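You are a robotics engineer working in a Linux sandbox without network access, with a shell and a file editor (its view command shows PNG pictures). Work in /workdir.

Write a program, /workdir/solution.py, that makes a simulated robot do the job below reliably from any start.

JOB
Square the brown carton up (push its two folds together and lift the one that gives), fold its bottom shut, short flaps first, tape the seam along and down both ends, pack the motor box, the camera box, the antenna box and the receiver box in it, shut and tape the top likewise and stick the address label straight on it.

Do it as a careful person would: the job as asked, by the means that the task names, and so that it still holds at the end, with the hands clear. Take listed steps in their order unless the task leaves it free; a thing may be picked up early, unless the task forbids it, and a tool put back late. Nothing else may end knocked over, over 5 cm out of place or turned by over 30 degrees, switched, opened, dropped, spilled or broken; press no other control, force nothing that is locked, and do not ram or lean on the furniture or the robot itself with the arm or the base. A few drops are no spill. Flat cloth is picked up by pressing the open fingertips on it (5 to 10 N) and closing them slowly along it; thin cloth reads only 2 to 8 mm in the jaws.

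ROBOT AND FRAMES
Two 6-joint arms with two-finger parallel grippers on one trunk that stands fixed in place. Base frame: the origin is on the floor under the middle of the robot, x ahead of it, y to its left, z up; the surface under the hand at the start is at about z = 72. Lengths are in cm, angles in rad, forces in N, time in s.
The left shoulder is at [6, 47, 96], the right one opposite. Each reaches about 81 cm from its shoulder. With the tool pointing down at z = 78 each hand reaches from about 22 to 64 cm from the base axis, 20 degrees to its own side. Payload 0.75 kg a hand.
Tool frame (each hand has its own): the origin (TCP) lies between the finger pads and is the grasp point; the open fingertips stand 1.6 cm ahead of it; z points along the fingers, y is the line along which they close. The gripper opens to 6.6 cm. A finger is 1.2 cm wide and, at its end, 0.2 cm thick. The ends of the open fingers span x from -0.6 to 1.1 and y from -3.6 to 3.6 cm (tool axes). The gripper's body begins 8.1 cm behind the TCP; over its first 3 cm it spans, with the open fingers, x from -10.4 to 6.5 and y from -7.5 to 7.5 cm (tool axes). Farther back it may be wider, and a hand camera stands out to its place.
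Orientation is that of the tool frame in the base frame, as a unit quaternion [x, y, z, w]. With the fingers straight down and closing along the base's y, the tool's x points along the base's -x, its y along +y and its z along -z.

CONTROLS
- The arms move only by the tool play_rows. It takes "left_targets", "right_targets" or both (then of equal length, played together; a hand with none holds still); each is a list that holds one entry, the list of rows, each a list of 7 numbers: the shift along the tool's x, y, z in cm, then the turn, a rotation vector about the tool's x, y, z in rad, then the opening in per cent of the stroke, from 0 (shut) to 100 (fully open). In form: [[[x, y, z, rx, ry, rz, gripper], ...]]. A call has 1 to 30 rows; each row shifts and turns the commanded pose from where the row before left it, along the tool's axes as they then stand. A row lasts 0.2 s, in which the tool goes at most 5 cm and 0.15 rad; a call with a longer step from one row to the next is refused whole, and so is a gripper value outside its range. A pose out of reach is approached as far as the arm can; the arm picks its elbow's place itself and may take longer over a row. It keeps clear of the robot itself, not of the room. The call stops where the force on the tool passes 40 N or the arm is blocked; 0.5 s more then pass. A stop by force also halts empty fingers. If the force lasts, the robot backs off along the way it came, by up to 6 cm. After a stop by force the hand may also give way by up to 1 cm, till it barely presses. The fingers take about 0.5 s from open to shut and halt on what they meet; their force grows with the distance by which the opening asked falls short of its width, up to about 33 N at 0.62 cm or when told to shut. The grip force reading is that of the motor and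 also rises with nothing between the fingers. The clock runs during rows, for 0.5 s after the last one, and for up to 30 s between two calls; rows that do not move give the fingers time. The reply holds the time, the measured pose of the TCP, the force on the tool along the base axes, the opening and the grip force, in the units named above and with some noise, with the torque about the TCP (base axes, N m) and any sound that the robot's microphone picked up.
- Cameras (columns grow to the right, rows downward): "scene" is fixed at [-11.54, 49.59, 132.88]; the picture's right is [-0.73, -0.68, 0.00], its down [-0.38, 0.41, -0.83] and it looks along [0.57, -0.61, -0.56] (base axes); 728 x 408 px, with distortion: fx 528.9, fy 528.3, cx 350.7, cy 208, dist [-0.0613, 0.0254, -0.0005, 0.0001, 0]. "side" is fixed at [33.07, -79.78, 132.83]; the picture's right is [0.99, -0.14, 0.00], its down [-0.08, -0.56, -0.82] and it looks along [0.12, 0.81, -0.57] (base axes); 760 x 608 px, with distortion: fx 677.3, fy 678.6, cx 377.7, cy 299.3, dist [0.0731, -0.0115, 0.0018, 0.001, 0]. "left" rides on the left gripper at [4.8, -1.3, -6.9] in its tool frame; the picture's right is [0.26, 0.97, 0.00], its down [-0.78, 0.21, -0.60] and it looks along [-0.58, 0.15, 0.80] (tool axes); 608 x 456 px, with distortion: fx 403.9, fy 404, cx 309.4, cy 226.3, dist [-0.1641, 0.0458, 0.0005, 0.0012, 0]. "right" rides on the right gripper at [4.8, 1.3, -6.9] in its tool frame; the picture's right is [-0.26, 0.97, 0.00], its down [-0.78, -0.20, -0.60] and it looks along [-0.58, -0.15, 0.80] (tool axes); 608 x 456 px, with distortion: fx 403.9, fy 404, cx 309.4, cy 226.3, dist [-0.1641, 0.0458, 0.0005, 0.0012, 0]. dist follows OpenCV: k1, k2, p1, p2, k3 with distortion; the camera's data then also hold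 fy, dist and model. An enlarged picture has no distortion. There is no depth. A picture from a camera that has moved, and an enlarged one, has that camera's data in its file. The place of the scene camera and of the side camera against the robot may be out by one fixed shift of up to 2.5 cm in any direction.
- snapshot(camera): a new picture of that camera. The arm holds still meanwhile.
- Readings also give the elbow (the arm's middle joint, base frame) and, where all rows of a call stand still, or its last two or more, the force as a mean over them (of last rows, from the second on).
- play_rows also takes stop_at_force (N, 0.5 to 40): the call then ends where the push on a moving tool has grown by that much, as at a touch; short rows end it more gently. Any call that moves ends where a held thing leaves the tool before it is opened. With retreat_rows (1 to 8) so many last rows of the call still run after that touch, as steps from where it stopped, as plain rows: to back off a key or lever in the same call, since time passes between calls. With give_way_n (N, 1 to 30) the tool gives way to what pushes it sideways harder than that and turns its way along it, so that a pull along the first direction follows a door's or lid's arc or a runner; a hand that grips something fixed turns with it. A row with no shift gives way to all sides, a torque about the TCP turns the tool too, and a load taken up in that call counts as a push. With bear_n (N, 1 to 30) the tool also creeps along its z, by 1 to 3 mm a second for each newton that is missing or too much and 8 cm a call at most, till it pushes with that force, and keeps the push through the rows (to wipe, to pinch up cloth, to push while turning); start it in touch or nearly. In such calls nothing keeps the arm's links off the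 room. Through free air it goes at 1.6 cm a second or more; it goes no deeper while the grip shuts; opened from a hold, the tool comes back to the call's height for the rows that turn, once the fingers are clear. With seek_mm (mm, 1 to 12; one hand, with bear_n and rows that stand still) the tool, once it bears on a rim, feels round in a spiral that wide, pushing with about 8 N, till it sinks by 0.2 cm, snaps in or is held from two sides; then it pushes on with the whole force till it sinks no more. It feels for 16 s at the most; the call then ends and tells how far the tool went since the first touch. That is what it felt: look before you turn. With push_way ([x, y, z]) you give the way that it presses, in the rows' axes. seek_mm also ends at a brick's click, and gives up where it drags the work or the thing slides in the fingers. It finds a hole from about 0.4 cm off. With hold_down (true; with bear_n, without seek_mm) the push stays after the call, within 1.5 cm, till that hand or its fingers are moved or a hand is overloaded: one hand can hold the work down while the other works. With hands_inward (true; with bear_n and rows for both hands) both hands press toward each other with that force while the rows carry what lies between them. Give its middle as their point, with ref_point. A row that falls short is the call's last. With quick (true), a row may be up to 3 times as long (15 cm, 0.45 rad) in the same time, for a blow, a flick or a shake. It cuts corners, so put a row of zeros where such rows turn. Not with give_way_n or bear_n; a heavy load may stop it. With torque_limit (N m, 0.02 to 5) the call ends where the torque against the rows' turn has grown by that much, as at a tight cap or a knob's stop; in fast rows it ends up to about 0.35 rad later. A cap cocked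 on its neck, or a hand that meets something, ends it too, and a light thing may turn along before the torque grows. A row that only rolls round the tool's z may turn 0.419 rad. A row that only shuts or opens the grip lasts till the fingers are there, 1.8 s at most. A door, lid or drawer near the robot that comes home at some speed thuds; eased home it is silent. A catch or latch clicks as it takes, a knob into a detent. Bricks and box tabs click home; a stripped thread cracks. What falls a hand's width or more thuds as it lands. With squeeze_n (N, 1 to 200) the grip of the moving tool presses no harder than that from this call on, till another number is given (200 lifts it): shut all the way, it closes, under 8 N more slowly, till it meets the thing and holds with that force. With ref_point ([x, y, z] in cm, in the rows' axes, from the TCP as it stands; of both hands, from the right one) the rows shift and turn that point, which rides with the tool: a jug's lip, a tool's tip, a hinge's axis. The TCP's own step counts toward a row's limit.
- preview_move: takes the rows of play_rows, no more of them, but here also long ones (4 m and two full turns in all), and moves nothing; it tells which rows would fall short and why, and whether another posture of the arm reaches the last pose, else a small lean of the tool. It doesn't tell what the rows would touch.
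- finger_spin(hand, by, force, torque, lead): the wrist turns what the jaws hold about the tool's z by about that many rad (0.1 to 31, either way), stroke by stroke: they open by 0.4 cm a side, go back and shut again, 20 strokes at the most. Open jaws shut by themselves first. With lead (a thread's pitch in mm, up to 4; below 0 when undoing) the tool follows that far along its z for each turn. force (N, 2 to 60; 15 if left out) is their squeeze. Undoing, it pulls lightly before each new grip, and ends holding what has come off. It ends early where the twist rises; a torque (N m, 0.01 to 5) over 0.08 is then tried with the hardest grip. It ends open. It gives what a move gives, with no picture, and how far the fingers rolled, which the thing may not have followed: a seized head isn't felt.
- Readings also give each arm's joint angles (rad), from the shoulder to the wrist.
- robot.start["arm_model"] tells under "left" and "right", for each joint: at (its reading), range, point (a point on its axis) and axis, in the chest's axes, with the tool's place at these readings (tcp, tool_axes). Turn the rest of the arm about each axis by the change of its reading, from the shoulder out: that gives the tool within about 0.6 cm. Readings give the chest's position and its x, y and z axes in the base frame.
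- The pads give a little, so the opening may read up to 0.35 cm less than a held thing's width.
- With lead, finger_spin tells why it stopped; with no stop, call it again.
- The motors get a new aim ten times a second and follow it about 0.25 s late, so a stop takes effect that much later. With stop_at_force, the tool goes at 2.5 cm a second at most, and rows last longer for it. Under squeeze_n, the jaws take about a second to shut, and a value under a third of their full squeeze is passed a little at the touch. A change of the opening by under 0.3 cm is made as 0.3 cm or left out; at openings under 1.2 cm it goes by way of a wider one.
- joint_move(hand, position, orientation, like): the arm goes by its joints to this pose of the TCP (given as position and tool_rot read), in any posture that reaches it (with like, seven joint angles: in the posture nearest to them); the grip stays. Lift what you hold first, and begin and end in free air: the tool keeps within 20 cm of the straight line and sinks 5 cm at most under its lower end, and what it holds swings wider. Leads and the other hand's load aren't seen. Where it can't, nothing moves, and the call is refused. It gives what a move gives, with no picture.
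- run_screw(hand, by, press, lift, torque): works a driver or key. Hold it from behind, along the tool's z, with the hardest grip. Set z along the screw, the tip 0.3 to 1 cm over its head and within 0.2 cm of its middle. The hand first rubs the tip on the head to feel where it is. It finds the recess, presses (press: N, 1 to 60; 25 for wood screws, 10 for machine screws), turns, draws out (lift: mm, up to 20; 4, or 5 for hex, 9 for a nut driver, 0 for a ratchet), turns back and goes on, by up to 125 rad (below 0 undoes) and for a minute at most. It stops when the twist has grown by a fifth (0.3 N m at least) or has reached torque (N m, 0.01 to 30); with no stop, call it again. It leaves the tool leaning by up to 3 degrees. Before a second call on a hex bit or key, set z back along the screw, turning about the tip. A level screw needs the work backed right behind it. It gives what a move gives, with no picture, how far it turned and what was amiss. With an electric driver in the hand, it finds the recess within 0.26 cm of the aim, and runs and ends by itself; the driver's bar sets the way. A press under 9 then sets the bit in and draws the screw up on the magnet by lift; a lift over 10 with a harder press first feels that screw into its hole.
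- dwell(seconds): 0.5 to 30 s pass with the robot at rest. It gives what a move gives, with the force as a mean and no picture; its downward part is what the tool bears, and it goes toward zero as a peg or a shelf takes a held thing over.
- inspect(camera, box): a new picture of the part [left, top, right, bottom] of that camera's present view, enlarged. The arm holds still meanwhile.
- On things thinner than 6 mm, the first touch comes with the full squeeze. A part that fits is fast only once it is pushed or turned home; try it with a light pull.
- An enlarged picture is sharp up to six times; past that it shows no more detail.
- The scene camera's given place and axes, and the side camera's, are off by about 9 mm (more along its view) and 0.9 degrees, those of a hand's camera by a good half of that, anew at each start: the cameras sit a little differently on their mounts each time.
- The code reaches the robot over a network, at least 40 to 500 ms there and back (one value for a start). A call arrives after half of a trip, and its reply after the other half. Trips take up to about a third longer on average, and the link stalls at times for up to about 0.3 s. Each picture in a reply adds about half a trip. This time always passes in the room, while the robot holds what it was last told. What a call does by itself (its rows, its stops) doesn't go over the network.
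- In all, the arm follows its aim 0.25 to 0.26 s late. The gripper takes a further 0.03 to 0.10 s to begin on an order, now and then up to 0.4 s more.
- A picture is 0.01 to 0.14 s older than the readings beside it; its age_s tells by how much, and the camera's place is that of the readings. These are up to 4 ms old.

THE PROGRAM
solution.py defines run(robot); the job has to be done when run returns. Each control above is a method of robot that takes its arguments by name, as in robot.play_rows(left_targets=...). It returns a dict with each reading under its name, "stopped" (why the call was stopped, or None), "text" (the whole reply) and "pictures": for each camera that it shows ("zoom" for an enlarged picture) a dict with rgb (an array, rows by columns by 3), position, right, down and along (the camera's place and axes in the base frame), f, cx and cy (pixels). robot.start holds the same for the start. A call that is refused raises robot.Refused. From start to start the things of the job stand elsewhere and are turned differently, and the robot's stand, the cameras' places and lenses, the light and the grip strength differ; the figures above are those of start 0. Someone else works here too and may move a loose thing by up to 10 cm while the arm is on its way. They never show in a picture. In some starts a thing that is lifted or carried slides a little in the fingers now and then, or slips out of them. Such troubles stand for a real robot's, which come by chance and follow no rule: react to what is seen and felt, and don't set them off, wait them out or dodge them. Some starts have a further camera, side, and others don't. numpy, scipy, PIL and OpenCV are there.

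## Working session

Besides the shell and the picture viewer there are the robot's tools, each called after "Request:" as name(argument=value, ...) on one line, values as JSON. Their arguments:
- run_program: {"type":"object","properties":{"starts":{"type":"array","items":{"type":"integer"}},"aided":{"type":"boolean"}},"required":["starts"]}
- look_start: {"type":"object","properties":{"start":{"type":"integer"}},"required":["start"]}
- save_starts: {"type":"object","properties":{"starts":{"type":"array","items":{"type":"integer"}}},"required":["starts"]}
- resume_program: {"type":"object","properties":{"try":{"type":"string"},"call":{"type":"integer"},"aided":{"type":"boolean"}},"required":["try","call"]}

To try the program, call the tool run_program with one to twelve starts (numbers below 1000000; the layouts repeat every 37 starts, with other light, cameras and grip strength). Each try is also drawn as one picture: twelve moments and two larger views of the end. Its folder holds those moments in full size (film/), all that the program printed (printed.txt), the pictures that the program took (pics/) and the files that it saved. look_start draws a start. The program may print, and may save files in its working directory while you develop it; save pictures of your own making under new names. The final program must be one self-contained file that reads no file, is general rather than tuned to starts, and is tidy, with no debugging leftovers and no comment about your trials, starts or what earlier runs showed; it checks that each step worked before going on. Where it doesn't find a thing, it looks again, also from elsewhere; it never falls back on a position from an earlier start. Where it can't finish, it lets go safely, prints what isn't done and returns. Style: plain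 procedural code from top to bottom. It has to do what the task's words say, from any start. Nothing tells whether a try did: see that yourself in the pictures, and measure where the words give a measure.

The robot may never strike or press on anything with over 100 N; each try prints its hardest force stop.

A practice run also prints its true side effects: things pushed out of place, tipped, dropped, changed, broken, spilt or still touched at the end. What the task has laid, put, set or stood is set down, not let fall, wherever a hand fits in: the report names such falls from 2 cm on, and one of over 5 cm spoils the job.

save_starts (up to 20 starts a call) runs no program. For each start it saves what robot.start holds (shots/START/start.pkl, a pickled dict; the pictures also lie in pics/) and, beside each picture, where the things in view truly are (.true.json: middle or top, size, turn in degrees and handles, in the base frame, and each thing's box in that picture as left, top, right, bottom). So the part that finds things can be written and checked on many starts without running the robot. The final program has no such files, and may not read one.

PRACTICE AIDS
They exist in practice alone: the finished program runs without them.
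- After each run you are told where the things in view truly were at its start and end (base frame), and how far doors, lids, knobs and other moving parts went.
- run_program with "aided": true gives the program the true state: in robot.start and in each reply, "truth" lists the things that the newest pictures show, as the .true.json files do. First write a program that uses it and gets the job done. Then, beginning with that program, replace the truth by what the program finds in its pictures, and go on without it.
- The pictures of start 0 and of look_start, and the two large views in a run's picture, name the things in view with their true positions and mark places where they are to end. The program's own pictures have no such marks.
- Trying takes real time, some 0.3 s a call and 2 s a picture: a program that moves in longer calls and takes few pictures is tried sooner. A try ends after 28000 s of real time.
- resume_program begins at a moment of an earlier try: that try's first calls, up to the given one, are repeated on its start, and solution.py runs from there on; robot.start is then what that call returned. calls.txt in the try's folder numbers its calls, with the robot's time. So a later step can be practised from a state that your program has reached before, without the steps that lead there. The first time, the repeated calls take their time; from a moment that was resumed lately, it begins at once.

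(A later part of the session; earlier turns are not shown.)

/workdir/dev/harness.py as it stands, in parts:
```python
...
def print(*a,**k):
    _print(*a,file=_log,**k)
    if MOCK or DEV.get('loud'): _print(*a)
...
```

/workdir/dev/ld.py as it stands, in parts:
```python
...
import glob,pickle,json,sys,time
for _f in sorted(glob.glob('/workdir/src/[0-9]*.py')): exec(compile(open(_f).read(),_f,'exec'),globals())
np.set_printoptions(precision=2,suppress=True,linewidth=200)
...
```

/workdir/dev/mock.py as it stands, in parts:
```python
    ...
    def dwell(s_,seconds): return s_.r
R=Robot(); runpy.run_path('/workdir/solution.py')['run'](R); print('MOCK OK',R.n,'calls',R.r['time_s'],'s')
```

```bash
cd /workdir && cat dev/mk dev/r; cat src/9_tape.py src/9b_label.py
```

```text
#!/bin/bash
cd /workdir; (for f in $(ls src/[0-9]*.py | LC_ALL=C sort); do cat $f; done; if [ -n "$1" ]; then cat dev/harness.py "$@"; fi) > solution.py; python3 -c "import ast;ast.parse(open('solution.py').read())"; date +%H:%M:%S
#!/bin/bash
# r [ck [stop]] : build the whole-job dev version; FILM="name:rows ..." films steps
cd /workdir; python3 - "$@" > dev/m0.py <<'P'
import sys,os
a=sys.argv[1:]+['','']
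print("def main(robot):")
for f in os.environ.get('FILM','').split(): print("    filmed(%r,%s)"%tuple(f.split(':')))
print("    DEV['loud']=%r; whole(robot,%r,%r)"%(bool(os.environ.get('LOUD')),a[0] if a[0] not in('','-') else None,a[1] or None))
P
dev/mk dev/m0.py
# ---------------------------------------------------------------- taping

GRASP, NOSE, ROLLER = vec(-7.7, -1.6, -1.0), vec(15.4, -1.6, -2.4), vec(14.4, -5.05, 0)
HANDLE = np.vstack([point + 0.5 * (CIRCLE * cos(slope) + Z * sin(slope)) for slope in (-90, -45, 0, 45, 90)
                    for point in corners(block((-8.55, -1.6, 0), np.eye(3), (11.6, 1.1, 2.4)))]
                   + [corners(block((-2.2, -1.6, 0), np.eye(3), (0.5, 3.2, 4)))])


def locate_gun():
    middle, seen = JOB["gun"][0], []

    def find(views, radius):
        seen.extend(views)
        return find_gun(seen, middle, 1.2 * radius)

    locate("tape gun", find, ["right"], middle, 36)
    return seen


def gun_arc(place, angle=0, tilt=0, slide=0):
    """The hand on the handle, with the fingers tilted toward the gun's nose, while the gun stands on that at an angle.

    While it is still low, a gun that lies far away slides to where the arm can stand it upright.
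    """
    origin, yaw, up = place
    axes = turn(Z, yaw)
    nose = origin + axes @ (NOSE * (1, up, 1))
    outward = (nose - shoulder("right")) * (1, 1, 0)
    nose = nose - (heading(yaw) if heading(yaw) @ unit(outward) > 0.5 else unit(outward)) * min(angle / 28, 1) * max(0, norm(outward) - 53)
    return nose + axes @ turn(Y, angle) @ (GRASP - slide * X - NOSE), axes @ turn(Y, -tilt) @ frame(-Z, up * Y)


def hung_gun(swivel, slide, depth):
    """The gun's origin and axes in the tool's axes; at a swivel of 0 it is in line with the fingers."""
    axes = turn(Y, swivel) @ np.column_stack([Z, Y, -X])
    return depth * X - axes @ (GRASP - slide * X), axes


def note_gun(*hung):
    origin, axes = hung_gun(*hung)
    load = np.vstack([middle + skin(-half, half, 2) @ axes.T for middle, _, half in gun_parts(origin, axes)])
    ARM["right"].update(load=load, holds=("gun",), point=origin + axes @ ROLLER)
    JOB["hung"] = hung


def take_gun():
    """Take the gun by its handle and lift it in a light grip, so that it swivels till it hangs from the fingers."""
    views = locate_gun()
    tip, tool = gun_arc(JOB["gun"])
    if clearance("right", [(tip + rise * Z, tool) for rise in (0, 3, 7)], 4.5, ("gun",)) < -1:
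        raise Trouble("the right hand cannot get at the tape gun")
    reach({"right": at(tip + 7 * Z, tool, 4.5)})
    close = picture("right")
    place, _ = fit_gun(views + [close], *JOB["gun"])
    total, count = agreement([close], gun_layers(*gun_frame(*place))[:1])
    print('   close %.2f %d' % (total / (count + 1), count), place[0] - JOB["gun"][0], place[1] - JOB["gun"][1])
    if total < 0 or norm(place[0] - JOB["gun"][0]) > 2:
        raise Trouble("the tape gun is no longer where it was")
    set_gun(place)
    tip, tool = gun_arc(JOB["gun"])
    go("right", tip + 3.5 * Z, tool)
    settle("right")
    go("right", tip, speed=1.2)
    squeeze("right", 8)
    check_gun()
    note_gun(1, 0.5, 1.1)
    WORLD.pop("gun", None)
    move(*[{"right": at(*gun_arc(JOB["gun"], angle, angle / 7))} for angle in range(10, 91, 10)], speed=1.5)
    shift("right", 0.8 * Z)
    squeeze("right", 200)
    shift("right", 4 * Z - 3 * heading(JOB["gun"][1]), speed=1.5)
    check_gun()


def measure_gun():
    """See by the outline of its handle how the gun hangs between the fingers."""
    check_gun()
    view, (tip, tool) = picture("right"), pose("right")
    view["hidden"][:] = False
    red = (tint(view, "red") > 0.3) & (np.linalg.norm((shade(view) - ARM["right"]["white"])[..., :2], axis=-1) > 0.4)
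    count, patches, stats, _ = cv2.connectedComponentsWithStats(cv2.erode(red.astype(np.uint8), None))
    if count < 2:
        raise Trouble("the tape gun's handle is not to be seen")
    patch = cv2.dilate((patches == 1 + stats[1:, cv2.CC_STAT_AREA].argmax()).astype(np.uint8), None)
    view["handle"] = cv2.fillConvexPoly(np.full(red.shape, -1, np.float32), cv2.convexHull(cv2.findNonZero(patch)), 1)

    def model(swivel, slide, depth, aside):
        origin, axes = hung_gun(swivel, slide, depth)
        return [("handle", [tip + (origin + aside * Y + HANDLE @ axes.T) @ tool.T])]

    (swivel, slide, depth, _), quality = fit([view], model, (*JOB["hung"], 0), (2, 0.4, 0.3, 0.2))
    print('   hung', vec(swivel, slide, depth, quality))
    if quality < 0.7 or not -11 < swivel < 14:
        raise Trouble("the tape gun does not hang as it should")
    note_gun(swivel, slide + 0.6, depth)


def check_gun():
    if not 1.5 < width("right") < 3:
        raise Trouble("the right hand does not hold the tape gun")


def lay_gun_down():
    """Stand the gun on its nose where it came from and lower its handle."""
    home, (swivel, slide, _) = JOB["gun home"], JOB["hung"]
    arc = [gun_arc(home, 58 * share, (32 + swivel) * share, slide) for share in np.linspace(1, 0, 7)]
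    reach({"right": at(arc[0][0] + 6 * Z, arc[0][1])})
    move(*[{"right": at(*target)} for target in arc], speed=1.3)
    release("right", 4.5)
    shift("right", 8 * Z)
    set_gun(home)


def put_gun_back():
    """Lay the gun down; where it has slipped from the hand, pick it up first."""
    if not ARM["right"]["holds"] and JOB["gun"] is not JOB["gun home"]:
        take_gun()
    if ARM["right"]["holds"]:
        lay_gun_down()


def roller_pose(point, u, lean):
    """The right hand's pose that puts the middle of the roller at a point, with the gun leaning along u."""
    axes = turn(np.cross(Z, u), lean) @ np.column_stack([-Z, -u, np.cross(Z, u)])
    tool = axes @ hung_gun(*JOB["hung"])[1].T
    return point - tool @ ARM["right"]["point"], tool


def run_tape(top, u):
    """Roll tape from the middle of the seam over the right end, down it and up again to press it on, and cut it off."""
    def roller(along, rise, lean, push=NONE):
        across = np.interp(rise, (-1.8, 0.6), (-0.7, 0)) * np.cross(Z, u)
        return {"right": at(*roller_pose(top + along * u + across + rise * Z, u, lean), push=push)}

    reach(roller(24, 5, 10))
    measure_gun()
    move(roller(6, 5, 25), roller(-2, 3, 25))
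    settle("right")
    move(*[roller(-2, 0.6, 25, -4 * Z)] * 2, speed=0.5); see('down')
    (tip, tool), (swivel, slide, depth) = pose("right"), JOB["hung"]
    note_gun(swivel, slide + ((tip + tool @ ARM["right"]["point"] - top)[2] - 1.2) / cos(25), depth)
    move(roller(-2, 1.2, 25, -7 * Z))
    move(roller(9, 1.2, 33, -7 * Z), speed=0.8); see('edge')
    move(roller(10.8, 1, 42, -6 * Z), roller(11, 0.6, 62, -4 * Z), speed=0.8, swing=0.06); see('leant')
    move(roller(14.3, 0, 62, -2 * Z), roller(14, -1.8, 62), speed=0.8); see('over')
    move(roller(12.5, -2.8, 62, -3 * u), {**roller(11.5, -2.8, 62, -7 * u), "left": at(push=3 * u - 20 * Z)}, speed=0.4); see('w2')
    move(roller(11.5, -5, 62, -7 * u), speed=0.4); see('tab')
    move(roller(11.5, 1, 62, -7 * u), speed=0.4); see('up')
    move(roller(13.8, 0.6, 62), {**roller(13.6, -2.5, 62), "left": at(push=-16 * Z)}, roller(12, -5.6, 62, -4 * u), speed=0.7); see('again')
    move(*[roller(12.5 + out, -5.6, lean, -3 * u) for out, lean in ((0, 62), (0, 50), (0.05, 40), (0.5, 30))], speed=1.2, swing=0.06)
    move(roller(22, -5.6, 30), speed=0.8); see('off')
    move(roller(22, 3, 20))


def shows_tape(top, u, view):
    """Whether the right half of the seam and the end below it differ in colour from the card on both sides."""
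    v, colours = np.cross(Z, u), shade(view)[..., :2]
    colours[view["hidden"][::2, ::2]] = np.nan
    for middle, way in [(top + along * u, u) for along in (0, 5, 9)] + [(top + LENGTH / 2 * u - down * Z, 0.5 * Z) for down in (1.6, 3.4)]:
        patch = middle + np.stack(np.meshgrid(*[np.linspace(-1, 1, 7)] * 2), -1) @ (way, v)
        pixels = [(project(view, patch + across * v) / 2).astype(np.float32) for across in (0, -5.3, 5.3)]
        strip, *sides = (np.median(cv2.remap(colours, where, None, cv2.INTER_NEAREST, borderValue=(np.nan,) * 2), axis=(0, 1)) for where in pixels)
        contrasts = [norm(strip - side) for side in sides if np.isfinite(strip - side).all()]
        print('   contrast', np.round(contrasts, 2))
        if min(contrasts, default=0) < 0.045:
            return False
    return (view["eye"] - top) @ u > LENGTH / 2 + 6


def tape_half():
    """Tape the right half of the seam and down the right end."""
    if "gun" not in WORLD:
        locate_gun()
    middle, u = centre_carton(*FLAPS)
    top = middle + 5.5 * Z
    hold_flaps(top, u)
    take_gun()
    run_tape(top, u)
    lift_off("left", 5 * Z)
    attempt(put_gun_back)
    locate("tape", lambda views, _: shows_tape(top, u, views[0]), ["right"], top + 6 * u, 34, u)


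# ---------------------------------------------------------------- the label

def label_pose(middle, yaw, pitch, skew, roll, back=0.0):
    """The left hand's pinch on the near end of a label, which slopes away from it by `pitch`."""
    tool = turn(Z, yaw) @ turn(Y, pitch) @ turn(Z, skew) @ frame(X, roll * Z)
    return middle - 3.3 * heading(yaw) - back * unit(tool[:, 2] * (1, 1, 0)), tool


def label_place(side):
    """Where the leaflet shows the label: in the middle of one of the top's long flaps."""
    middle, axes = carton_frame(JOB["carton"])
    return middle + axes @ vec(0, 3.6 * side, TOP)


def best_pinch():
    """The roomiest way to take the label and lay it on: (merit, pitch at the feeder, side of the seam, pitch there, skew, roll)."""
    options = []
    for skew, roll in itertools.product((0, -20, 20, -40, 40, -60, 60), (1, -1)):
        def taking(pitch):
            poses = [label_pose(JOB["label"][0] + rise * Z, JOB["label"][1], pitch, skew, roll, back) for back, rise in ((0, 0), (3, 0), (4, 6))]
            return min(clearance("left", poses, 2.6, ("label", "feeder")), clearance("left", poses[1:], 2.6, ("label",)), 2) - 0.03 * pitch

        def laying(way):
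            poses = [label_pose(label_place(way[0]) + rise * Z, JOB["carton"]["yaw"], way[1], skew, roll, back) for back, rise in ((0, 2), (4, 2), (0, 8))]
            return min(clearance("left", poses, 0, ()), 1.2) - 0.02 * way[1]

        pitch, way = max((13, 22, 32), key=taking), max(itertools.product((-1, 1), (25, 35, 45)), key=laying)
        options.append((taking(pitch) + laying(way) - 0.015 * abs(skew), pitch, *way, skew, roll))
    print('   pinch', max(options))
    return max(options)


def push_carton_aside():
    """Push the shut carton a little to the right, away from the feeder."""
    middle, u = carton_frame(JOB["carton"])[0], heading(JOB["carton"]["yaw"])
    tip, tool = clamp_pose("left", middle + 3 * Z, u, 0, 10, 2.5)
    reach({"left": at(tip + 5 * Z, tool, OPEN)})
    move({"left": at(tip)}, {"left": at(tip + 7 * u, push=3 * u)}, {"left": at(tip + 4 * u, push=NONE)}, speed=1.2)
    shift("left", 5 * Z - u)
    set_carton(x=middle[0] + 4.5 * u[0], y=middle[1] + 4.5 * u[1])


def take_label():
    """Pinch the end of the label that stands out of the feeder and peel it off."""
    def hold(back, rise=0.0):
        return label_pose(JOB["label"][0] + rise * Z, JOB["label"][1], pitch, *pinch[2:], back)

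    for pushes_left in (2, 1, 0):
        locate_carton()
        place = JOB["label"][0]
        locate("label", lambda views, radius: find_label(views, place, radius, 0.8), ["left"], place, 30)
        merit, pitch, *pinch = best_pinch()
        if merit > 1.6 or not pushes_left:
            break
        push_carton_aside()
    reach({"left": at(*hold(4, 6), 2.6)})
    go("left", *hold(3))
    settle("left")
    go("left", *hold(0), speed=0.7)
    settle("left")
    grip("left", 0, 4)
    shift("left", 6 * Z - 4 * heading(JOB["label"][1]), speed=0.7)
    WORLD.pop("label", None)
    ARM["left"]["load"] = skin((-1.5, -3, -4), (7.5, 3, 0), 2) @ turn(Z, JOB["label"][1]).T @ aim("left")[1]
    JOB["pinch"] = pinch
    shift("left", 4 * Z); lab('taken')


def find_laid_label(slope, views, radius):
    """Find the label on the carton, and by what angle it is askew; its left end is raised by a slope."""
    def sheet(x, y, yaw):
        return corners(block((x, y, TABLE + HEIGHT + CARD + 4.5 * sin(slope)), turn(Z, yaw) @ turn(Y, slope), (9, 6, 0.05)))

    patch = sheet(*label_place(JOB["pinch"][0])[:2], JOB["carton"]["yaw"])
    if not busy("left") and not find_carton((), [{**view, "hidden": view["hidden"] | cover(view, [patch], 10)} for view in views], radius):
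        return False
    place, yaw, top = label_place(JOB["pinch"][0]), JOB["carton"]["yaw"], corners(WORLD["carton"][0])[1::2]
    found, _ = fit(views, lambda *x: [("white", [sheet(*x)]), ("brown", [top])], (*place[:2], yaw), (1, 1, 6))
    total, count = agreement(views, [("white", [sheet(*found)])])
    JOB["laid"] = vec(*found[:2], place[2]), found[2] - yaw
    print('   laid', JOB['laid'][0] - place, JOB['laid'][1], total / (count + 100))
    return total > 0.2 * (count + 100) and norm(JOB["laid"][0] - place) < 3.5


def sees_laid_label(slope):
    try:
        locate("label", partial(find_laid_label, slope), [hand for hand in HANDS if not busy(hand)], label_place(JOB["pinch"][0]), 40, -Y)
    except Trouble:
        return False
    return True


def dab(before, point):
    """Hop from one point of the label to the next with the right hand's fingertips, and press there."""
    hovers = [{"right": at(place + 1.5 * Z, push=NONE)} for place in (before, point)]
    move(*hovers, *[{"right": at(point, push=-12 * Z)}] * 3, speed=1)


def press_label(points, opening):
    """Press the label down at one point after another, and stay on the last."""
    u = heading(JOB["carton"]["yaw"])
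    reach({"right": at(points[0] + 5 * Z, frame(-u * sin(14) - Z * cos(14), np.cross(Z, u)), opening)})
    go("right", points[0] + 1.5 * Z)
    settle("right")
    for before, point in zip(points[:1] + points, points):
        dab(before, point)


def lay_label():
    """Lay the label on the top and straighten it; the right hand holds it down while the left one comes off its glue."""
    def hold(rise, back=0.0):
        return label_pose(place + rise * Z, yaw, *pinch, back)

    _, u = locate_carton()
    side, *pinch = JOB["pinch"]
    place, yaw = label_place(side), bearing(u)
    reach({"left": at(*hold(8))})
    ARM["left"]["load"] = np.zeros((1, 3))
    for tries_left in (2, 1, 0):
        go("left", *hold(5.4))
        settle("left")
        go("left", *hold(1.4), speed=0.7); lab('down')
        laid, askew = JOB["laid"] if sees_laid_label(12) else (label_place(side), 0)
        if (abs(askew) < 4 and norm(laid - label_place(side)) < 1.4) or not tries_left:
            break
        shift("left", 4 * Z, speed=1)
        place, yaw = place + label_place(side) - laid, yaw - askew
    press_label([laid + 3.2 * u, laid + 0.6 * u], 0); lab('pressed')
    release("left", 0.8)
    go("left", *hold(1.6, 4), speed=0.5)
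    shift("left", 8 * Z - 7 * u)
    dab(laid + 0.6 * u, laid - 3.2 * u)
    lift_off("right", 5 * Z); lab('free')


def stick_label():
    """Bring the label onto the carton, press all of it down, and see that it lies straight."""
    if not busy("left") and not ("pinch" in JOB and sees_laid_label(0)):
        take_label()
    if busy("left"):
        lay_label()
    if not sees_laid_label(0):
        raise Trouble("the label is not on the carton")
    laid, way = JOB["laid"][0], heading(JOB["carton"]["yaw"] + JOB["laid"][1])
    for opening, end in ((0, 3), (3.6, -3.4)):
        press_label([laid + along * way for along in (end, 0, -end)], opening)
        lift_off("right", 5 * Z)
    lab('end')
    if not sees_laid_label(0) or abs(JOB["laid"][1]) > 10:
        raise Trouble("the label does not lie straight on the carton")
```

```bash
cd /workdir && cat > dev/fin.py <<'E'
import glob,re,ast
parts=[open(f).read().strip('\n') for f in sorted(glob.glob('/workdir/src/[0-9]*.py'))]
s='\n\n\n'.join(parts)+'\n'
s=re.sub(r"; (see|lab|twlog)\(.*\)$","",s,flags=re.M)
s=re.sub(r"^ *(print\('   |lab\(|see\().*\n","",s,flags=re.M)
ast.parse(s); assert not re.search(r"\b(see|lab|twlog|spy|show)\(",s)
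open('/workdir/solution.py','w').write(s); print('final build',len(s.split('\n')),'lines;',s.count('print('),'prints')
E
cat > dev/mk <<'E'
#!/bin/bash
cd /workdir
if [ -z "$1" ]; then python3 dev/fin.py; else (for f in $(ls src/[0-9]*.py | LC_ALL=C sort); do cat $f; done; cat dev/harness.py "$@") > solution.py; python3 -c "import ast;ast.parse(open('solution.py').read())"; fi; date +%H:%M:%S
E
dev/mk; python3 -m pyflakes solution.py 2>&1 | head; dev/r
```

```text
final build 2168 lines; 2 prints
18:07:35
python3.13: No module named pyflakes
18:07:35
```

Request:
run_program(starts=[27,57,67,26,36,3,13,19,33,14,23,7], aided=true)

```text
start 27: the program ran to its end; ended at 1572 s after 806 calls; force stops 0; side effects: none; picture: runs/138_start27/film.png
truly, at the start (base frame, cm): brown carton middle [37.9, -20.5, 72.2], turned -66.0 degrees; motor box middle [30.3, 16.6, 74.0], turned 118.0 degrees; brown carton inside top [33.8, -22.3, 79.8], turned -66.0 degrees; camera box middle [36.7, 7.0, 73.8], turned 93.0 degrees; antenna box middle [34.5, -1.2, 73.4], turned -14.0 degrees; receiver box middle [47.8, 0.4, 73.2], turned -59.0 degrees; address label middle [46.1, 12.3, 79.5], turned -80.0 degrees; brown carton left wall middle [36.5, -17.2, 72.8], turned to 2.0 degrees (shut 90.0, open 0.0); brown carton back wall middle [44.0, -34.1, 73.1], turned to 178.0 degrees (shut 90.0, open 0.0); brown carton front bottom flap middle [29.8, -24.1, 72.2], turned to 0.0 degrees (shut 90.0, open 0.0); brown carton left bottom flap middle [28.7, -20.7, 72.8], turned to 0.0 degrees (shut 90.0, open 0.0); brown carton back bottom flap middle [35.9, -37.8, 73.1], turned to 0.0 degrees (shut 90.0, open 0.0); brown carton front top flap middle [46.0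, -16.8, 72.2], turned to 0.0 degrees (shut 90.0, open 0.0); brown carton left top flap middle [44.2, -13.8, 72.8], turned to 0.0 degrees (shut 90.0, open 0.0); brown carton back top flap middle [52.1, -30.5, 73.1], turned to 0.0 degrees (shut 90.0, open 0.0); brown carton right wall middle [45.5, -37.3, 72.4], turned to 2.0 degrees (shut 90.0, open 0.0)
truly, at the end (base frame, cm): brown carton middle [43.3, -14.7, 77.2], turned -86.0 degrees; motor box middle [38.9, -13.4, 74.6], turned 0.0 degrees; brown carton inside top [35.7, -15.2, 72.8], turned -86.0 degrees; camera box middle [31.8, -14.0, 74.4], turned 93.0 degrees; antenna box middle [39.5, -20.8, 74.1], turned 92.0 degrees; receiver box middle [33.3, -20.4, 73.9], turned 94.0 degrees; address label middle [31.8, -14.9, 82.5], turned -178.0 degrees; brown carton right top flap middle [36.2, -22.7, 81.7], turned to 92.5 degrees (shut 90.0, open 0.0); brown carton right wall middle [36.5, -26.5, 77.2], turned to 89.1 degrees (shut 90.0, open 0.0); brown carton back top flap middle [31.8, -15.7, 82.3], turned to 90.5 degrees (shut 90.0, open 0.0); brown carton front top flap middle [39.5, -15.0, 82.3], turned to 90.5 degrees (shut 90.0, open 0.0); red tape gun middle [45.0, -55.1, 74.9], turned 26.0 degrees; brown carton right bottom flap middle [36.2, -22.7, 72.5], turned to 89.7 degrees (shut 90.0, open 0.0); brown carton back wall middle [28.0, -16.0, 77.2], turned to 90.9 degrees (shut 90.0, open 0.0); brown carton left top flap middle [35.2, -8.0, 81.5], turned to 96.1 degrees (shut 90.0, open 0.0); brown carton back bottom flap middle [31.8, -15.7, 72.2], turned to 90.0 degrees (shut 90.0, open 0.0)
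truly, parts that move: brown carton left wall turns from 90 (shut) to 0 (open) degrees: 2 at the start, 2 to 134.8 on the way, 89.1 at the end; brown carton back wall turns from 90 (shut) to 0 (open) degrees: 178 at the start, 45.2 to 178 on the way, 90.9 at the end; brown carton front bottom flap turns from 90 (shut) to 0 (open) degrees: 0 at the start, 0 to 90.6 on the way, 90 at the end; brown carton left bottom flap turns from 90 (shut) to 0 (open) degrees: 0 at the start, 0 to 172 on the way, 89.7 at the end; brown carton back bottom flap turns from 90 (shut) to 0 (open) degrees: 0 at the start, 0 to 90.6 on the way, 90 at the end; brown carton front top flap turns from 90 (shut) to 0 (open) degrees: 0 at the start, -56.2 to 90.7 on the way, 90.5 at the end; brown carton left top flap turns from 90 (shut) to 0 (open) degrees: 0 at the start, -0.2 to 172 on the way, 96.1 at the end; brown carton back top flap turns from 90 (shut) to 0 (open) degrees: 0 at the start, -68.5 to 90.6 on the way, 90.5 at the end
END travel1 t 1572.0 calls 806 real 1371

start 57: the program ran to its end; ended at 1408 s after 681 calls; force stops 0; side effects: none; picture: runs/138_start57/film.png
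truly, at the start (base frame, cm): brown carton middle [42.7, -15.9, 72.2], turned -105.0 degrees; motor box middle [29.1, 15.0, 74.0], turned -132.0 degrees; brown carton inside top [38.4, -14.8, 79.8], turned -105.0 degrees; camera box middle [30.4, 3.1, 73.8], turned 88.0 degrees; antenna box middle [41.4, 20.1, 73.4], turned -87.0 degrees; receiver box middle [39.9, 7.2, 73.2], turned 107.0 degrees; address label middle [49.0, 17.4, 79.5], turned -79.0 degrees; label feeder middle [52.7, 18.1, 75.7], turned -79.0 degrees; brown carton left bottom flap middle [35.4, -10.3, 72.8], turned to 0.0 degrees (shut 90.0, open 0.0); brown carton front bottom flap middle [34.1, -13.6, 72.2], turned to 0.0 degrees (shut 90.0, open 0.0); brown carton left wall middle [43.6, -12.5, 72.8], turned to 2.0 degrees (shut 90.0, open 0.0); brown carton back bottom flap middle [30.3, -28.1, 73.1], turned to 0.0 degrees (shut 90.0, open 0.0); brown carton back wall middle [38.9, -30.4, 73.1], turned to 178.0 degrees (shut 90.0, open 0.0); brown carton left top flap middle [51.8, -14.7, 72.8], turned to 0.0 degrees (shut 90.0, open 0.0); brown carton front top flap middle [51.3, -18.2, 72.2], turned to 0.0 degrees (shut 90.0, open 0.0); brown carton back top flap middle [47.5, -32.7, 73.1], turned to 0.0 degrees (shut 90.0, open 0.0)
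truly, at the end (base frame, cm): brown carton middle [45.1, -14.2, 77.2], turned -87.0 degrees; motor box middle [41.1, -12.3, 74.6], turned 94.0 degrees; brown carton inside top [37.5, -14.5, 72.8], turned -87.0 degrees; camera box middle [33.8, -12.9, 74.4], turned -88.0 degrees; antenna box middle [41.6, -20.4, 74.1], turned -92.0 degrees; receiver box middle [34.8, -20.8, 73.9], turned 89.0 degrees; address label middle [34.0, -14.5, 82.5], turned -177.0 degrees; brown carton right top flap middle [37.7, -22.1, 81.9], turned to 90.7 degrees (shut 90.0, open 0.0); brown carton right wall middle [38.0, -25.9, 77.2], turned to 88.7 degrees (shut 90.0, open 0.0); brown carton back top flap middle [33.6, -15.0, 82.3], turned to 90.4 degrees (shut 90.0, open 0.0); red tape gun middle [42.6, -51.9, 74.9], turned -16.0 degrees; brown carton front top flap middle [41.3, -14.4, 82.3], turned to 90.3 degrees (shut 90.0, open 0.0); brown carton back wall middle [29.8, -15.2, 77.2], turned to 91.3 degrees (shut 90.0, open 0.0); label feeder middle [52.7, 18.1, 75.7], turned -79.0 degrees; brown carton left top flap middle [37.2, -7.3, 81.7], turned to 93.1 degrees (shut 90.0, open 0.0); brown carton back bottom flap middle [33.6, -15.0, 72.2], turned to 90.0 degrees (shut 90.0, open 0.0)
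truly, parts that move: brown carton left bottom flap turns from 90 (shut) to 0 (open) degrees: 0 at the start, 0 to 172 on the way, 89.7 at the end; brown carton front bottom flap turns from 90 (shut) to 0 (open) degrees: 0 at the start, 0 to 90.5 on the way, 90 at the end; brown carton left wall turns from 90 (shut) to 0 (open) degrees: 2 at the start, 2 to 135 on the way, 88.7 at the end; brown carton back bottom flap turns from 90 (shut) to 0 (open) degrees: 0 at the start, 0 to 90.5 on the way, 90 at the end; brown carton back wall turns from 90 (shut) to 0 (open) degrees: 178 at the start, 45 to 178 on the way, 91.3 at the end; brown carton left top flap turns from 90 (shut) to 0 (open) degrees: 0 at the start, 0 to 172 on the way, 93.1 at the end; brown carton front top flap turns from 90 (shut) to 0 (open) degrees: 0 at the start, -62.3 to 90.5 on the way, 90.3 at the end; brown carton back top flap turns from 90 (shut) to 0 (open) degrees: 0 at the start, -67.8 to 90.4 on the way, 90.4 at the end
END travel1 t 1407.6 calls 681 real 1244

start 67: the program ran to its end; ended at 1386 s after 753 calls; force stops 0; side effects: none; picture: runs/138_start67/film.png
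truly, at the start (base frame, cm): brown carton middle [44.8, -22.3, 72.2], turned -105.0 degrees; motor box middle [30.1, 12.2, 74.0], turned -19.0 degrees; brown carton inside top [40.5, -21.2, 79.8], turned -105.0 degrees; camera box middle [28.5, -8.6, 73.8], turned -156.0 degrees; antenna box middle [41.2, 8.1, 73.4], turned 21.0 degrees; receiver box middle [38.9, -3.7, 73.2], turned -128.0 degrees; address label middle [51.8, 5.3, 79.5], turned -81.0 degrees; brown carton left bottom flap middle [37.5, -16.8, 72.8], turned to 0.0 degrees (shut 90.0, open 0.0); brown carton front bottom flap middle [36.3, -20.1, 72.2], turned to 0.0 degrees (shut 90.0, open 0.0); label feeder middle [55.5, 5.9, 75.7], turned -81.0 degrees; brown carton left wall middle [45.7, -18.9, 72.8], turned to 2.0 degrees (shut 90.0, open 0.0); brown carton back bottom flap middle [32.4, -34.5, 73.1], turned to 0.0 degrees (shut 90.0, open 0.0); brown carton back wall middle [41.0, -36.8, 73.1], turned to 178.0 degrees (shut 90.0, open 0.0); brown carton left top flap middle [54.0, -21.1, 72.8], turned to 0.0 degrees (shut 90.0, open 0.0); brown carton front top flap middle [53.4, -24.6, 72.2], turned to 0.0 degrees (shut 90.0, open 0.0); brown carton back top flap middle [49.6, -39.1, 73.1], turned to 0.0 degrees (shut 90.0, open 0.0)
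truly, at the end (base frame, cm): brown carton middle [44.8, -16.7, 77.2], turned -89.0 degrees; motor box middle [41.3, -15.0, 74.6], turned 179.0 degrees; brown carton inside top [37.1, -16.8, 72.8], turned -89.0 degrees; camera box middle [33.7, -15.3, 74.4], turned 91.0 degrees; antenna box middle [41.2, -22.9, 74.1], turned 89.0 degrees; receiver box middle [34.6, -22.4, 73.9], turned 89.0 degrees; address label middle [33.8, -15.9, 82.5], turned -179.0 degrees; brown carton right top flap middle [37.2, -24.3, 81.7], turned to 93.8 degrees (shut 90.0, open 0.0); brown carton right wall middle [37.3, -28.1, 77.2], turned to 89.4 degrees (shut 90.0, open 0.0); brown carton back top flap middle [33.2, -17.0, 82.3], turned to 90.6 degrees (shut 90.0, open 0.0); brown carton front top flap middle [41.0, -16.7, 82.3], turned to 90.5 degrees (shut 90.0, open 0.0); brown carton back wall middle [29.4, -17.1, 77.2], turned to 90.6 degrees (shut 90.0, open 0.0); red tape gun middle [41.9, -58.7, 74.9], turned -1.0 degrees; brown carton left top flap middle [37.0, -9.5, 81.5], turned to 96.0 degrees (shut 90.0, open 0.0); brown carton back bottom flap middle [33.2, -17.0, 72.2], turned to 90.0 degrees (shut 90.0, open 0.0); brown carton front bottom flap middle [41.0, -16.7, 72.2], turned to 90.0 degrees (shut 90.0, open 0.0)
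truly, parts that move: brown carton left bottom flap turns from 90 (shut) to 0 (open) degrees: 0 at the start, 0 to 172 on the way, 89.7 at the end; brown carton front bottom flap turns from 90 (shut) to 0 (open) degrees: 0 at the start, 0 to 90.6 on the way, 90 at the end; brown carton left wall turns from 90 (shut) to 0 (open) degrees: 2 at the start, 2 to 135 on the way, 89.4 at the end; brown carton back bottom flap turns from 90 (shut) to 0 (open) degrees: 0 at the start, 0 to 90.6 on the way, 90 at the end; brown carton back wall turns from 90 (shut) to 0 (open) degrees: 178 at the start, 45 to 178 on the way, 90.6 at the end; brown carton left top flap turns from 90 (shut) to 0 (open) degrees: 0 at the start, -0.5 to 172 on the way, 96 at the end; brown carton front top flap turns from 90 (shut) to 0 (open) degrees: 0 at the start, -45.9 to 90.8 on the way, 90.5 at the end; brown carton back top flap turns from 90 (shut) to 0 (open) degrees: 0 at the start, -72.6 to 90.7 on the way, 90.6 at the end
END travel1 t 1386.1 calls 753 real 1221

start 26: the program ran to its end; ended at 1453 s after 737 calls; force stops 0; side effects: none; picture: runs/138_start26/film.png
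truly, at the start (base frame, cm): brown carton middle [48.0, -17.0, 72.2], turned -96.0 degrees; motor box middle [34.0, 14.2, 74.0], turned 84.0 degrees; brown carton inside top [43.6, -16.5, 79.8], turned -96.0 degrees; camera box middle [33.6, 5.9, 73.8], turned -122.0 degrees; antenna box middle [41.4, 14.4, 73.4], turned -93.0 degrees; receiver box middle [45.7, 5.7, 73.2], turned 0.0 degrees; address label middle [52.9, 13.3, 79.5], turned -89.0 degrees; brown carton left bottom flap middle [39.9, -12.6, 72.8], turned to 0.0 degrees (shut 90.0, open 0.0); brown carton front bottom flap middle [39.2, -16.1, 72.2], turned to 0.0 degrees (shut 90.0, open 0.0); brown carton left wall middle [48.4, -13.5, 72.8], turned to 2.0 degrees (shut 90.0, open 0.0); brown carton back bottom flap middle [37.7, -31.0, 73.1], turned to 0.0 degrees (shut 90.0, open 0.0); brown carton back wall middle [46.6, -31.9, 73.1], turned to 178.0 degrees (shut 90.0, open 0.0); brown carton right bottom flap middle [37.8, -34.6, 72.4], turned to -0.0 degrees (shut 90.0, open 0.0); brown carton left top flap middle [56.8, -14.3, 72.8], turned to 0.0 degrees (shut 90.0, open 0.0); brown carton right wall middle [46.2, -35.4, 72.4], turned to 2.0 degrees (shut 90.0, open 0.0); brown carton front top flap middle [56.9, -17.8, 72.2], turned to 0.0 degrees (shut 90.0, open 0.0)
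truly, at the end (base frame, cm): brown carton middle [44.3, -9.6, 77.2], turned -88.0 degrees; motor box middle [40.6, -8.4, 74.6], turned 177.0 degrees; brown carton inside top [36.6, -10.0, 72.8], turned -88.0 degrees; camera box middle [33.3, -8.7, 74.4], turned 93.0 degrees; antenna box middle [40.3, -16.1, 74.1], turned -90.0 degrees; receiver box middle [34.0, -15.3, 73.9], turned -89.0 degrees; address label middle [32.5, -9.2, 82.5], turned -176.0 degrees; brown carton right top flap middle [36.9, -17.4, 81.9], turned to 90.9 degrees (shut 90.0, open 0.0); brown carton right wall middle [37.0, -21.2, 77.2], turned to 89.2 degrees (shut 90.0, open 0.0); brown carton back top flap middle [32.7, -10.3, 82.3], turned to 90.4 degrees (shut 90.0, open 0.0); brown carton front top flap middle [40.5, -9.8, 82.3], turned to 90.3 degrees (shut 90.0, open 0.0); brown carton back wall middle [28.9, -10.5, 77.2], turned to 90.8 degrees (shut 90.0, open 0.0); red tape gun middle [47.8, -61.9, 74.9], turned -3.0 degrees
truly, parts that move: brown carton left bottom flap turns from 90 (shut) to 0 (open) degrees: 0 at the start, 0 to 172 on the way, 89.7 at the end; brown carton front bottom flap turns from 90 (shut) to 0 (open) degrees: 0 at the start, 0 to 90.5 on the way, 90 at the end; brown carton left wall turns from 90 (shut) to 0 (open) degrees: 2 at the start, 2 to 135 on the way, 89.2 at the end; brown carton back bottom flap turns from 90 (shut) to 0 (open) degrees: 0 at the start, 0 to 90.5 on the way, 90 at the end; brown carton back wall turns from 90 (shut) to 0 (open) degrees: 178 at the start, 45 to 178 on the way, 90.8 at the end; brown carton right bottom flap turns from 90 (shut) to 0 (open) degrees: -0 at the start, -0 to 172 on the way, 89.7 at the end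; brown carton left top flap turns from 90 (shut) to 0 (open) degrees: 0 at the start, 0 to 172 on the way, 93 at the end; brown carton right wall turns from 90 (shut) to 0 (open) degrees: 2 at the start, 2 to 135 on the way, 89.2 at the end
END travel1 t 1453.4 calls 737 real 1489 
 pack_box4@448 : something is in the way of the receiver box 
 slow@711

start 36: the program ran to its end; ended at 1461 s after 709 calls; force stops 0; side effects: none; picture: runs/138_start36/film.png
truly, at the start (base frame, cm): brown carton middle [35.0, -15.6, 72.2], turned -68.0 degrees; motor box middle [29.2, 15.6, 74.0], turned 11.0 degrees; brown carton inside top [30.8, -17.3, 79.8], turned -68.0 degrees; camera box middle [29.1, 6.1, 73.8], turned 116.0 degrees; antenna box middle [42.5, 16.9, 73.4], turned -114.0 degrees; receiver box middle [50.0, 4.0, 73.2], turned -169.0 degrees; address label middle [52.5, 18.4, 79.5], turned -86.0 degrees; label feeder middle [56.3, 18.7, 75.7], turned -86.0 degrees; brown carton left wall middle [33.7, -12.4, 72.8], turned to 2.0 degrees (shut 90.0, open 0.0); brown carton left bottom flap middle [25.8, -15.5, 72.8], turned to 0.0 degrees (shut 90.0, open 0.0); brown carton front bottom flap middle [26.7, -18.9, 72.2], turned to 0.0 degrees (shut 90.0, open 0.0); brown carton left top flap middle [41.6, -9.2, 72.8], turned to 0.0 degrees (shut 90.0, open 0.0); brown carton front top flap middle [43.2, -12.4, 72.2], turned to 0.0 degrees (shut 90.0, open 0.0); brown carton back wall middle [40.5, -29.6, 73.1], turned to 178.0 degrees (shut 90.0, open 0.0); brown carton back bottom flap middle [32.2, -32.8, 73.1], turned to 0.0 degrees (shut 90.0, open 0.0); brown carton back top flap middle [48.7, -26.3, 73.1], turned to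 0.0 degrees (shut 90.0, open 0.0)
truly, at the end (base frame, cm): brown carton middle [45.2, -12.5, 77.2], turned -84.0 degrees; motor box middle [41.6, -11.9, 74.5], turned -88.0 degrees; brown carton inside top [37.6, -13.3, 72.8], turned -84.0 degrees; camera box middle [34.2, -12.2, 74.4], turned -84.0 degrees; antenna box middle [41.7, -19.1, 74.1], turned 92.0 degrees; receiver box middle [35.4, -19.3, 73.9], turned 95.0 degrees; address label middle [33.9, -12.5, 82.5], turned -174.0 degrees; brown carton right top flap middle [38.2, -20.7, 81.7], turned to 93.4 degrees (shut 90.0, open 0.0); brown carton right wall middle [38.6, -24.5, 77.2], turned to 89.2 degrees (shut 90.0, open 0.0); brown carton back top flap middle [33.7, -13.8, 82.3], turned to 90.5 degrees (shut 90.0, open 0.0); brown carton front top flap middle [41.4, -12.9, 82.3], turned to 90.5 degrees (shut 90.0, open 0.0); brown carton back wall middle [29.9, -14.2, 77.2], turned to 90.8 degrees (shut 90.0, open 0.0); brown carton left top flap middle [36.9, -6.0, 81.5], turned to 96.9 degrees (shut 90.0, open 0.0); red tape gun middle [56.9, -54.6, 74.9], turned 3.0 degrees; brown carton back bottom flap middle [33.7, -13.8, 72.2], turned to 90.0 degrees (shut 90.0, open 0.0); label feeder middle [56.3, 18.7, 75.7], turned -86.0 degrees
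truly, parts that move: brown carton left wall turns from 90 (shut) to 0 (open) degrees: 2 at the start, 2 to 135 on the way, 89.2 at the end; brown carton left bottom flap turns from 90 (shut) to 0 (open) degrees: 0 at the start, 0 to 172 on the way, 89.7 at the end; brown carton front bottom flap turns from 90 (shut) to 0 (open) degrees: 0 at the start, -1.5 to 90.8 on the way, 90 at the end; brown carton left top flap turns from 90 (shut) to 0 (open) degrees: 0 at the start, 0 to 172 on the way, 96.9 at the end; brown carton front top flap turns from 90 (shut) to 0 (open) degrees: 0 at the start, -69 to 90.7 on the way, 90.5 at the end; brown carton back wall turns from 90 (shut) to 0 (open) degrees: 178 at the start, 45 to 178 on the way, 90.8 at the end; brown carton back bottom flap turns from 90 (shut) to 0 (open) degrees: 0 at the start, -1.5 to 90.8 on the way, 90 at the end; brown carton back top flap turns from 90 (shut) to 0 (open) degrees: 0 at the start, -71.6 to 90.6 on the way, 90.5 at the end
END travel1 t 1461.2 calls 709 real 1292

start 3: the program ran to its end; ended at 1466 s after 779 calls; force stops 1, the hardest at 40 N; side effects: none; picture: runs/138_start3/film.png
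truly, at the start (base frame, cm): brown carton middle [35.5, -13.5, 72.2], turned -95.0 degrees; motor box middle [30.8, 10.7, 74.0], turned 15.0 degrees; brown carton inside top [31.1, -13.1, 79.8], turned -95.0 degrees; camera box middle [51.9, 1.7, 73.8], turned -99.0 degrees; antenna box middle [41.3, 14.1, 73.4], turned 163.0 degrees; receiver box middle [42.1, 3.7, 73.2], turned 32.0 degrees; address label middle [53.4, 19.4, 79.5], turned -91.0 degrees; label feeder middle [57.2, 19.3, 75.7], turned -91.0 degrees; brown carton left wall middle [35.8, -10.0, 72.8], turned to 2.0 degrees (shut 90.0, open 0.0); brown carton left bottom flap middle [27.4, -9.2, 72.8], turned to 0.0 degrees (shut 90.0, open 0.0); brown carton front bottom flap middle [26.7, -12.7, 72.2], turned to 0.0 degrees (shut 90.0, open 0.0); brown carton back wall middle [34.2, -28.4, 73.1], turned to 178.0 degrees (shut 90.0, open 0.0); brown carton back bottom flap middle [25.4, -27.6, 73.1], turned to 0.0 degrees (shut 90.0, open 0.0); brown carton left top flap middle [44.3, -10.7, 72.8], turned to 0.0 degrees (shut 90.0, open 0.0); brown carton front top flap middle [44.4, -14.2, 72.2], turned to 0.0 degrees (shut 90.0, open 0.0); brown carton back top flap middle [43.1, -29.2, 73.1], turned to 0.0 degrees (shut 90.0, open 0.0)
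truly, at the end (base frame, cm): brown carton middle [46.5, -12.2, 77.2], turned -86.0 degrees; motor box middle [42.6, -10.7, 74.6], turned 179.0 degrees; brown carton inside top [38.8, -12.7, 72.8], turned -86.0 degrees; camera box middle [35.1, -11.3, 74.4], turned 92.0 degrees; antenna box middle [42.1, -18.7, 74.1], turned -88.0 degrees; receiver box middle [36.1, -18.8, 73.9], turned 92.0 degrees; address label middle [35.7, -12.0, 82.5], turned -177.0 degrees; brown carton right top flap middle [39.3, -20.1, 81.7], turned to 92.6 degrees (shut 90.0, open 0.0); brown carton right wall middle [39.5, -23.9, 77.2], turned to 89.6 degrees (shut 90.0, open 0.0); brown carton back top flap middle [35.0, -13.1, 82.3], turned to 90.5 degrees (shut 90.0, open 0.0); red tape gun middle [43.2, -54.3, 74.9], turned 17.0 degrees; brown carton front top flap middle [42.7, -12.5, 82.3], turned to 90.3 degrees (shut 90.0, open 0.0); brown carton back wall middle [31.2, -13.3, 77.2], turned to 90.4 degrees (shut 90.0, open 0.0); brown carton left top flap middle [38.4, -5.4, 81.7], turned to 92.9 degrees (shut 90.0, open 0.0); label feeder middle [57.2, 19.3, 75.7], turned -91.0 degrees; brown carton back bottom flap middle [35.0, -13.1, 72.2], turned to 90.0 degrees (shut 90.0, open 0.0)
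truly, parts that move: brown carton left wall turns from 90 (shut) to 0 (open) degrees: 2 at the start, 2 to 135 on the way, 89.6 at the end; brown carton left bottom flap turns from 90 (shut) to 0 (open) degrees: 0 at the start, 0 to 172 on the way, 89.7 at the end; brown carton front bottom flap turns from 90 (shut) to 0 (open) degrees: 0 at the start, 0 to 90.9 on the way, 90 at the end; brown carton back wall turns from 90 (shut) to 0 (open) degrees: 178 at the start, 45 to 178 on the way, 90.4 at the end; brown carton back bottom flap turns from 90 (shut) to 0 (open) degrees: 0 at the start, 0 to 90.9 on the way, 90 at the end; brown carton left top flap turns from 90 (shut) to 0 (open) degrees: 0 at the start, 0 to 172 on the way, 92.9 at the end; brown carton front top flap turns from 90 (shut) to 0 (open) degrees: 0 at the start, -63.2 to 90.6 on the way, 90.3 at the end; brown carton back top flap turns from 90 (shut) to 0 (open) degrees: 0 at the start, -70.9 to 90.5 on the way, 90.5 at the end
END travel1 t 1465.9 calls 779 real 1329 
 park_box3@58 take_box: the camera box is no longer where it was 
 open_up1@108 open_carton>move>play: stopped in row 4 (right hand): the force on the tool passed  
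 pack_box4@458 : something is in the way of the receiver box 
 pack_box4@496 : something is in the way of the receiver box

start 13: the program ran to its end; ended at 1561 s after 693 calls; force stops 0; side effects: none; picture: runs/138_start13/film.png
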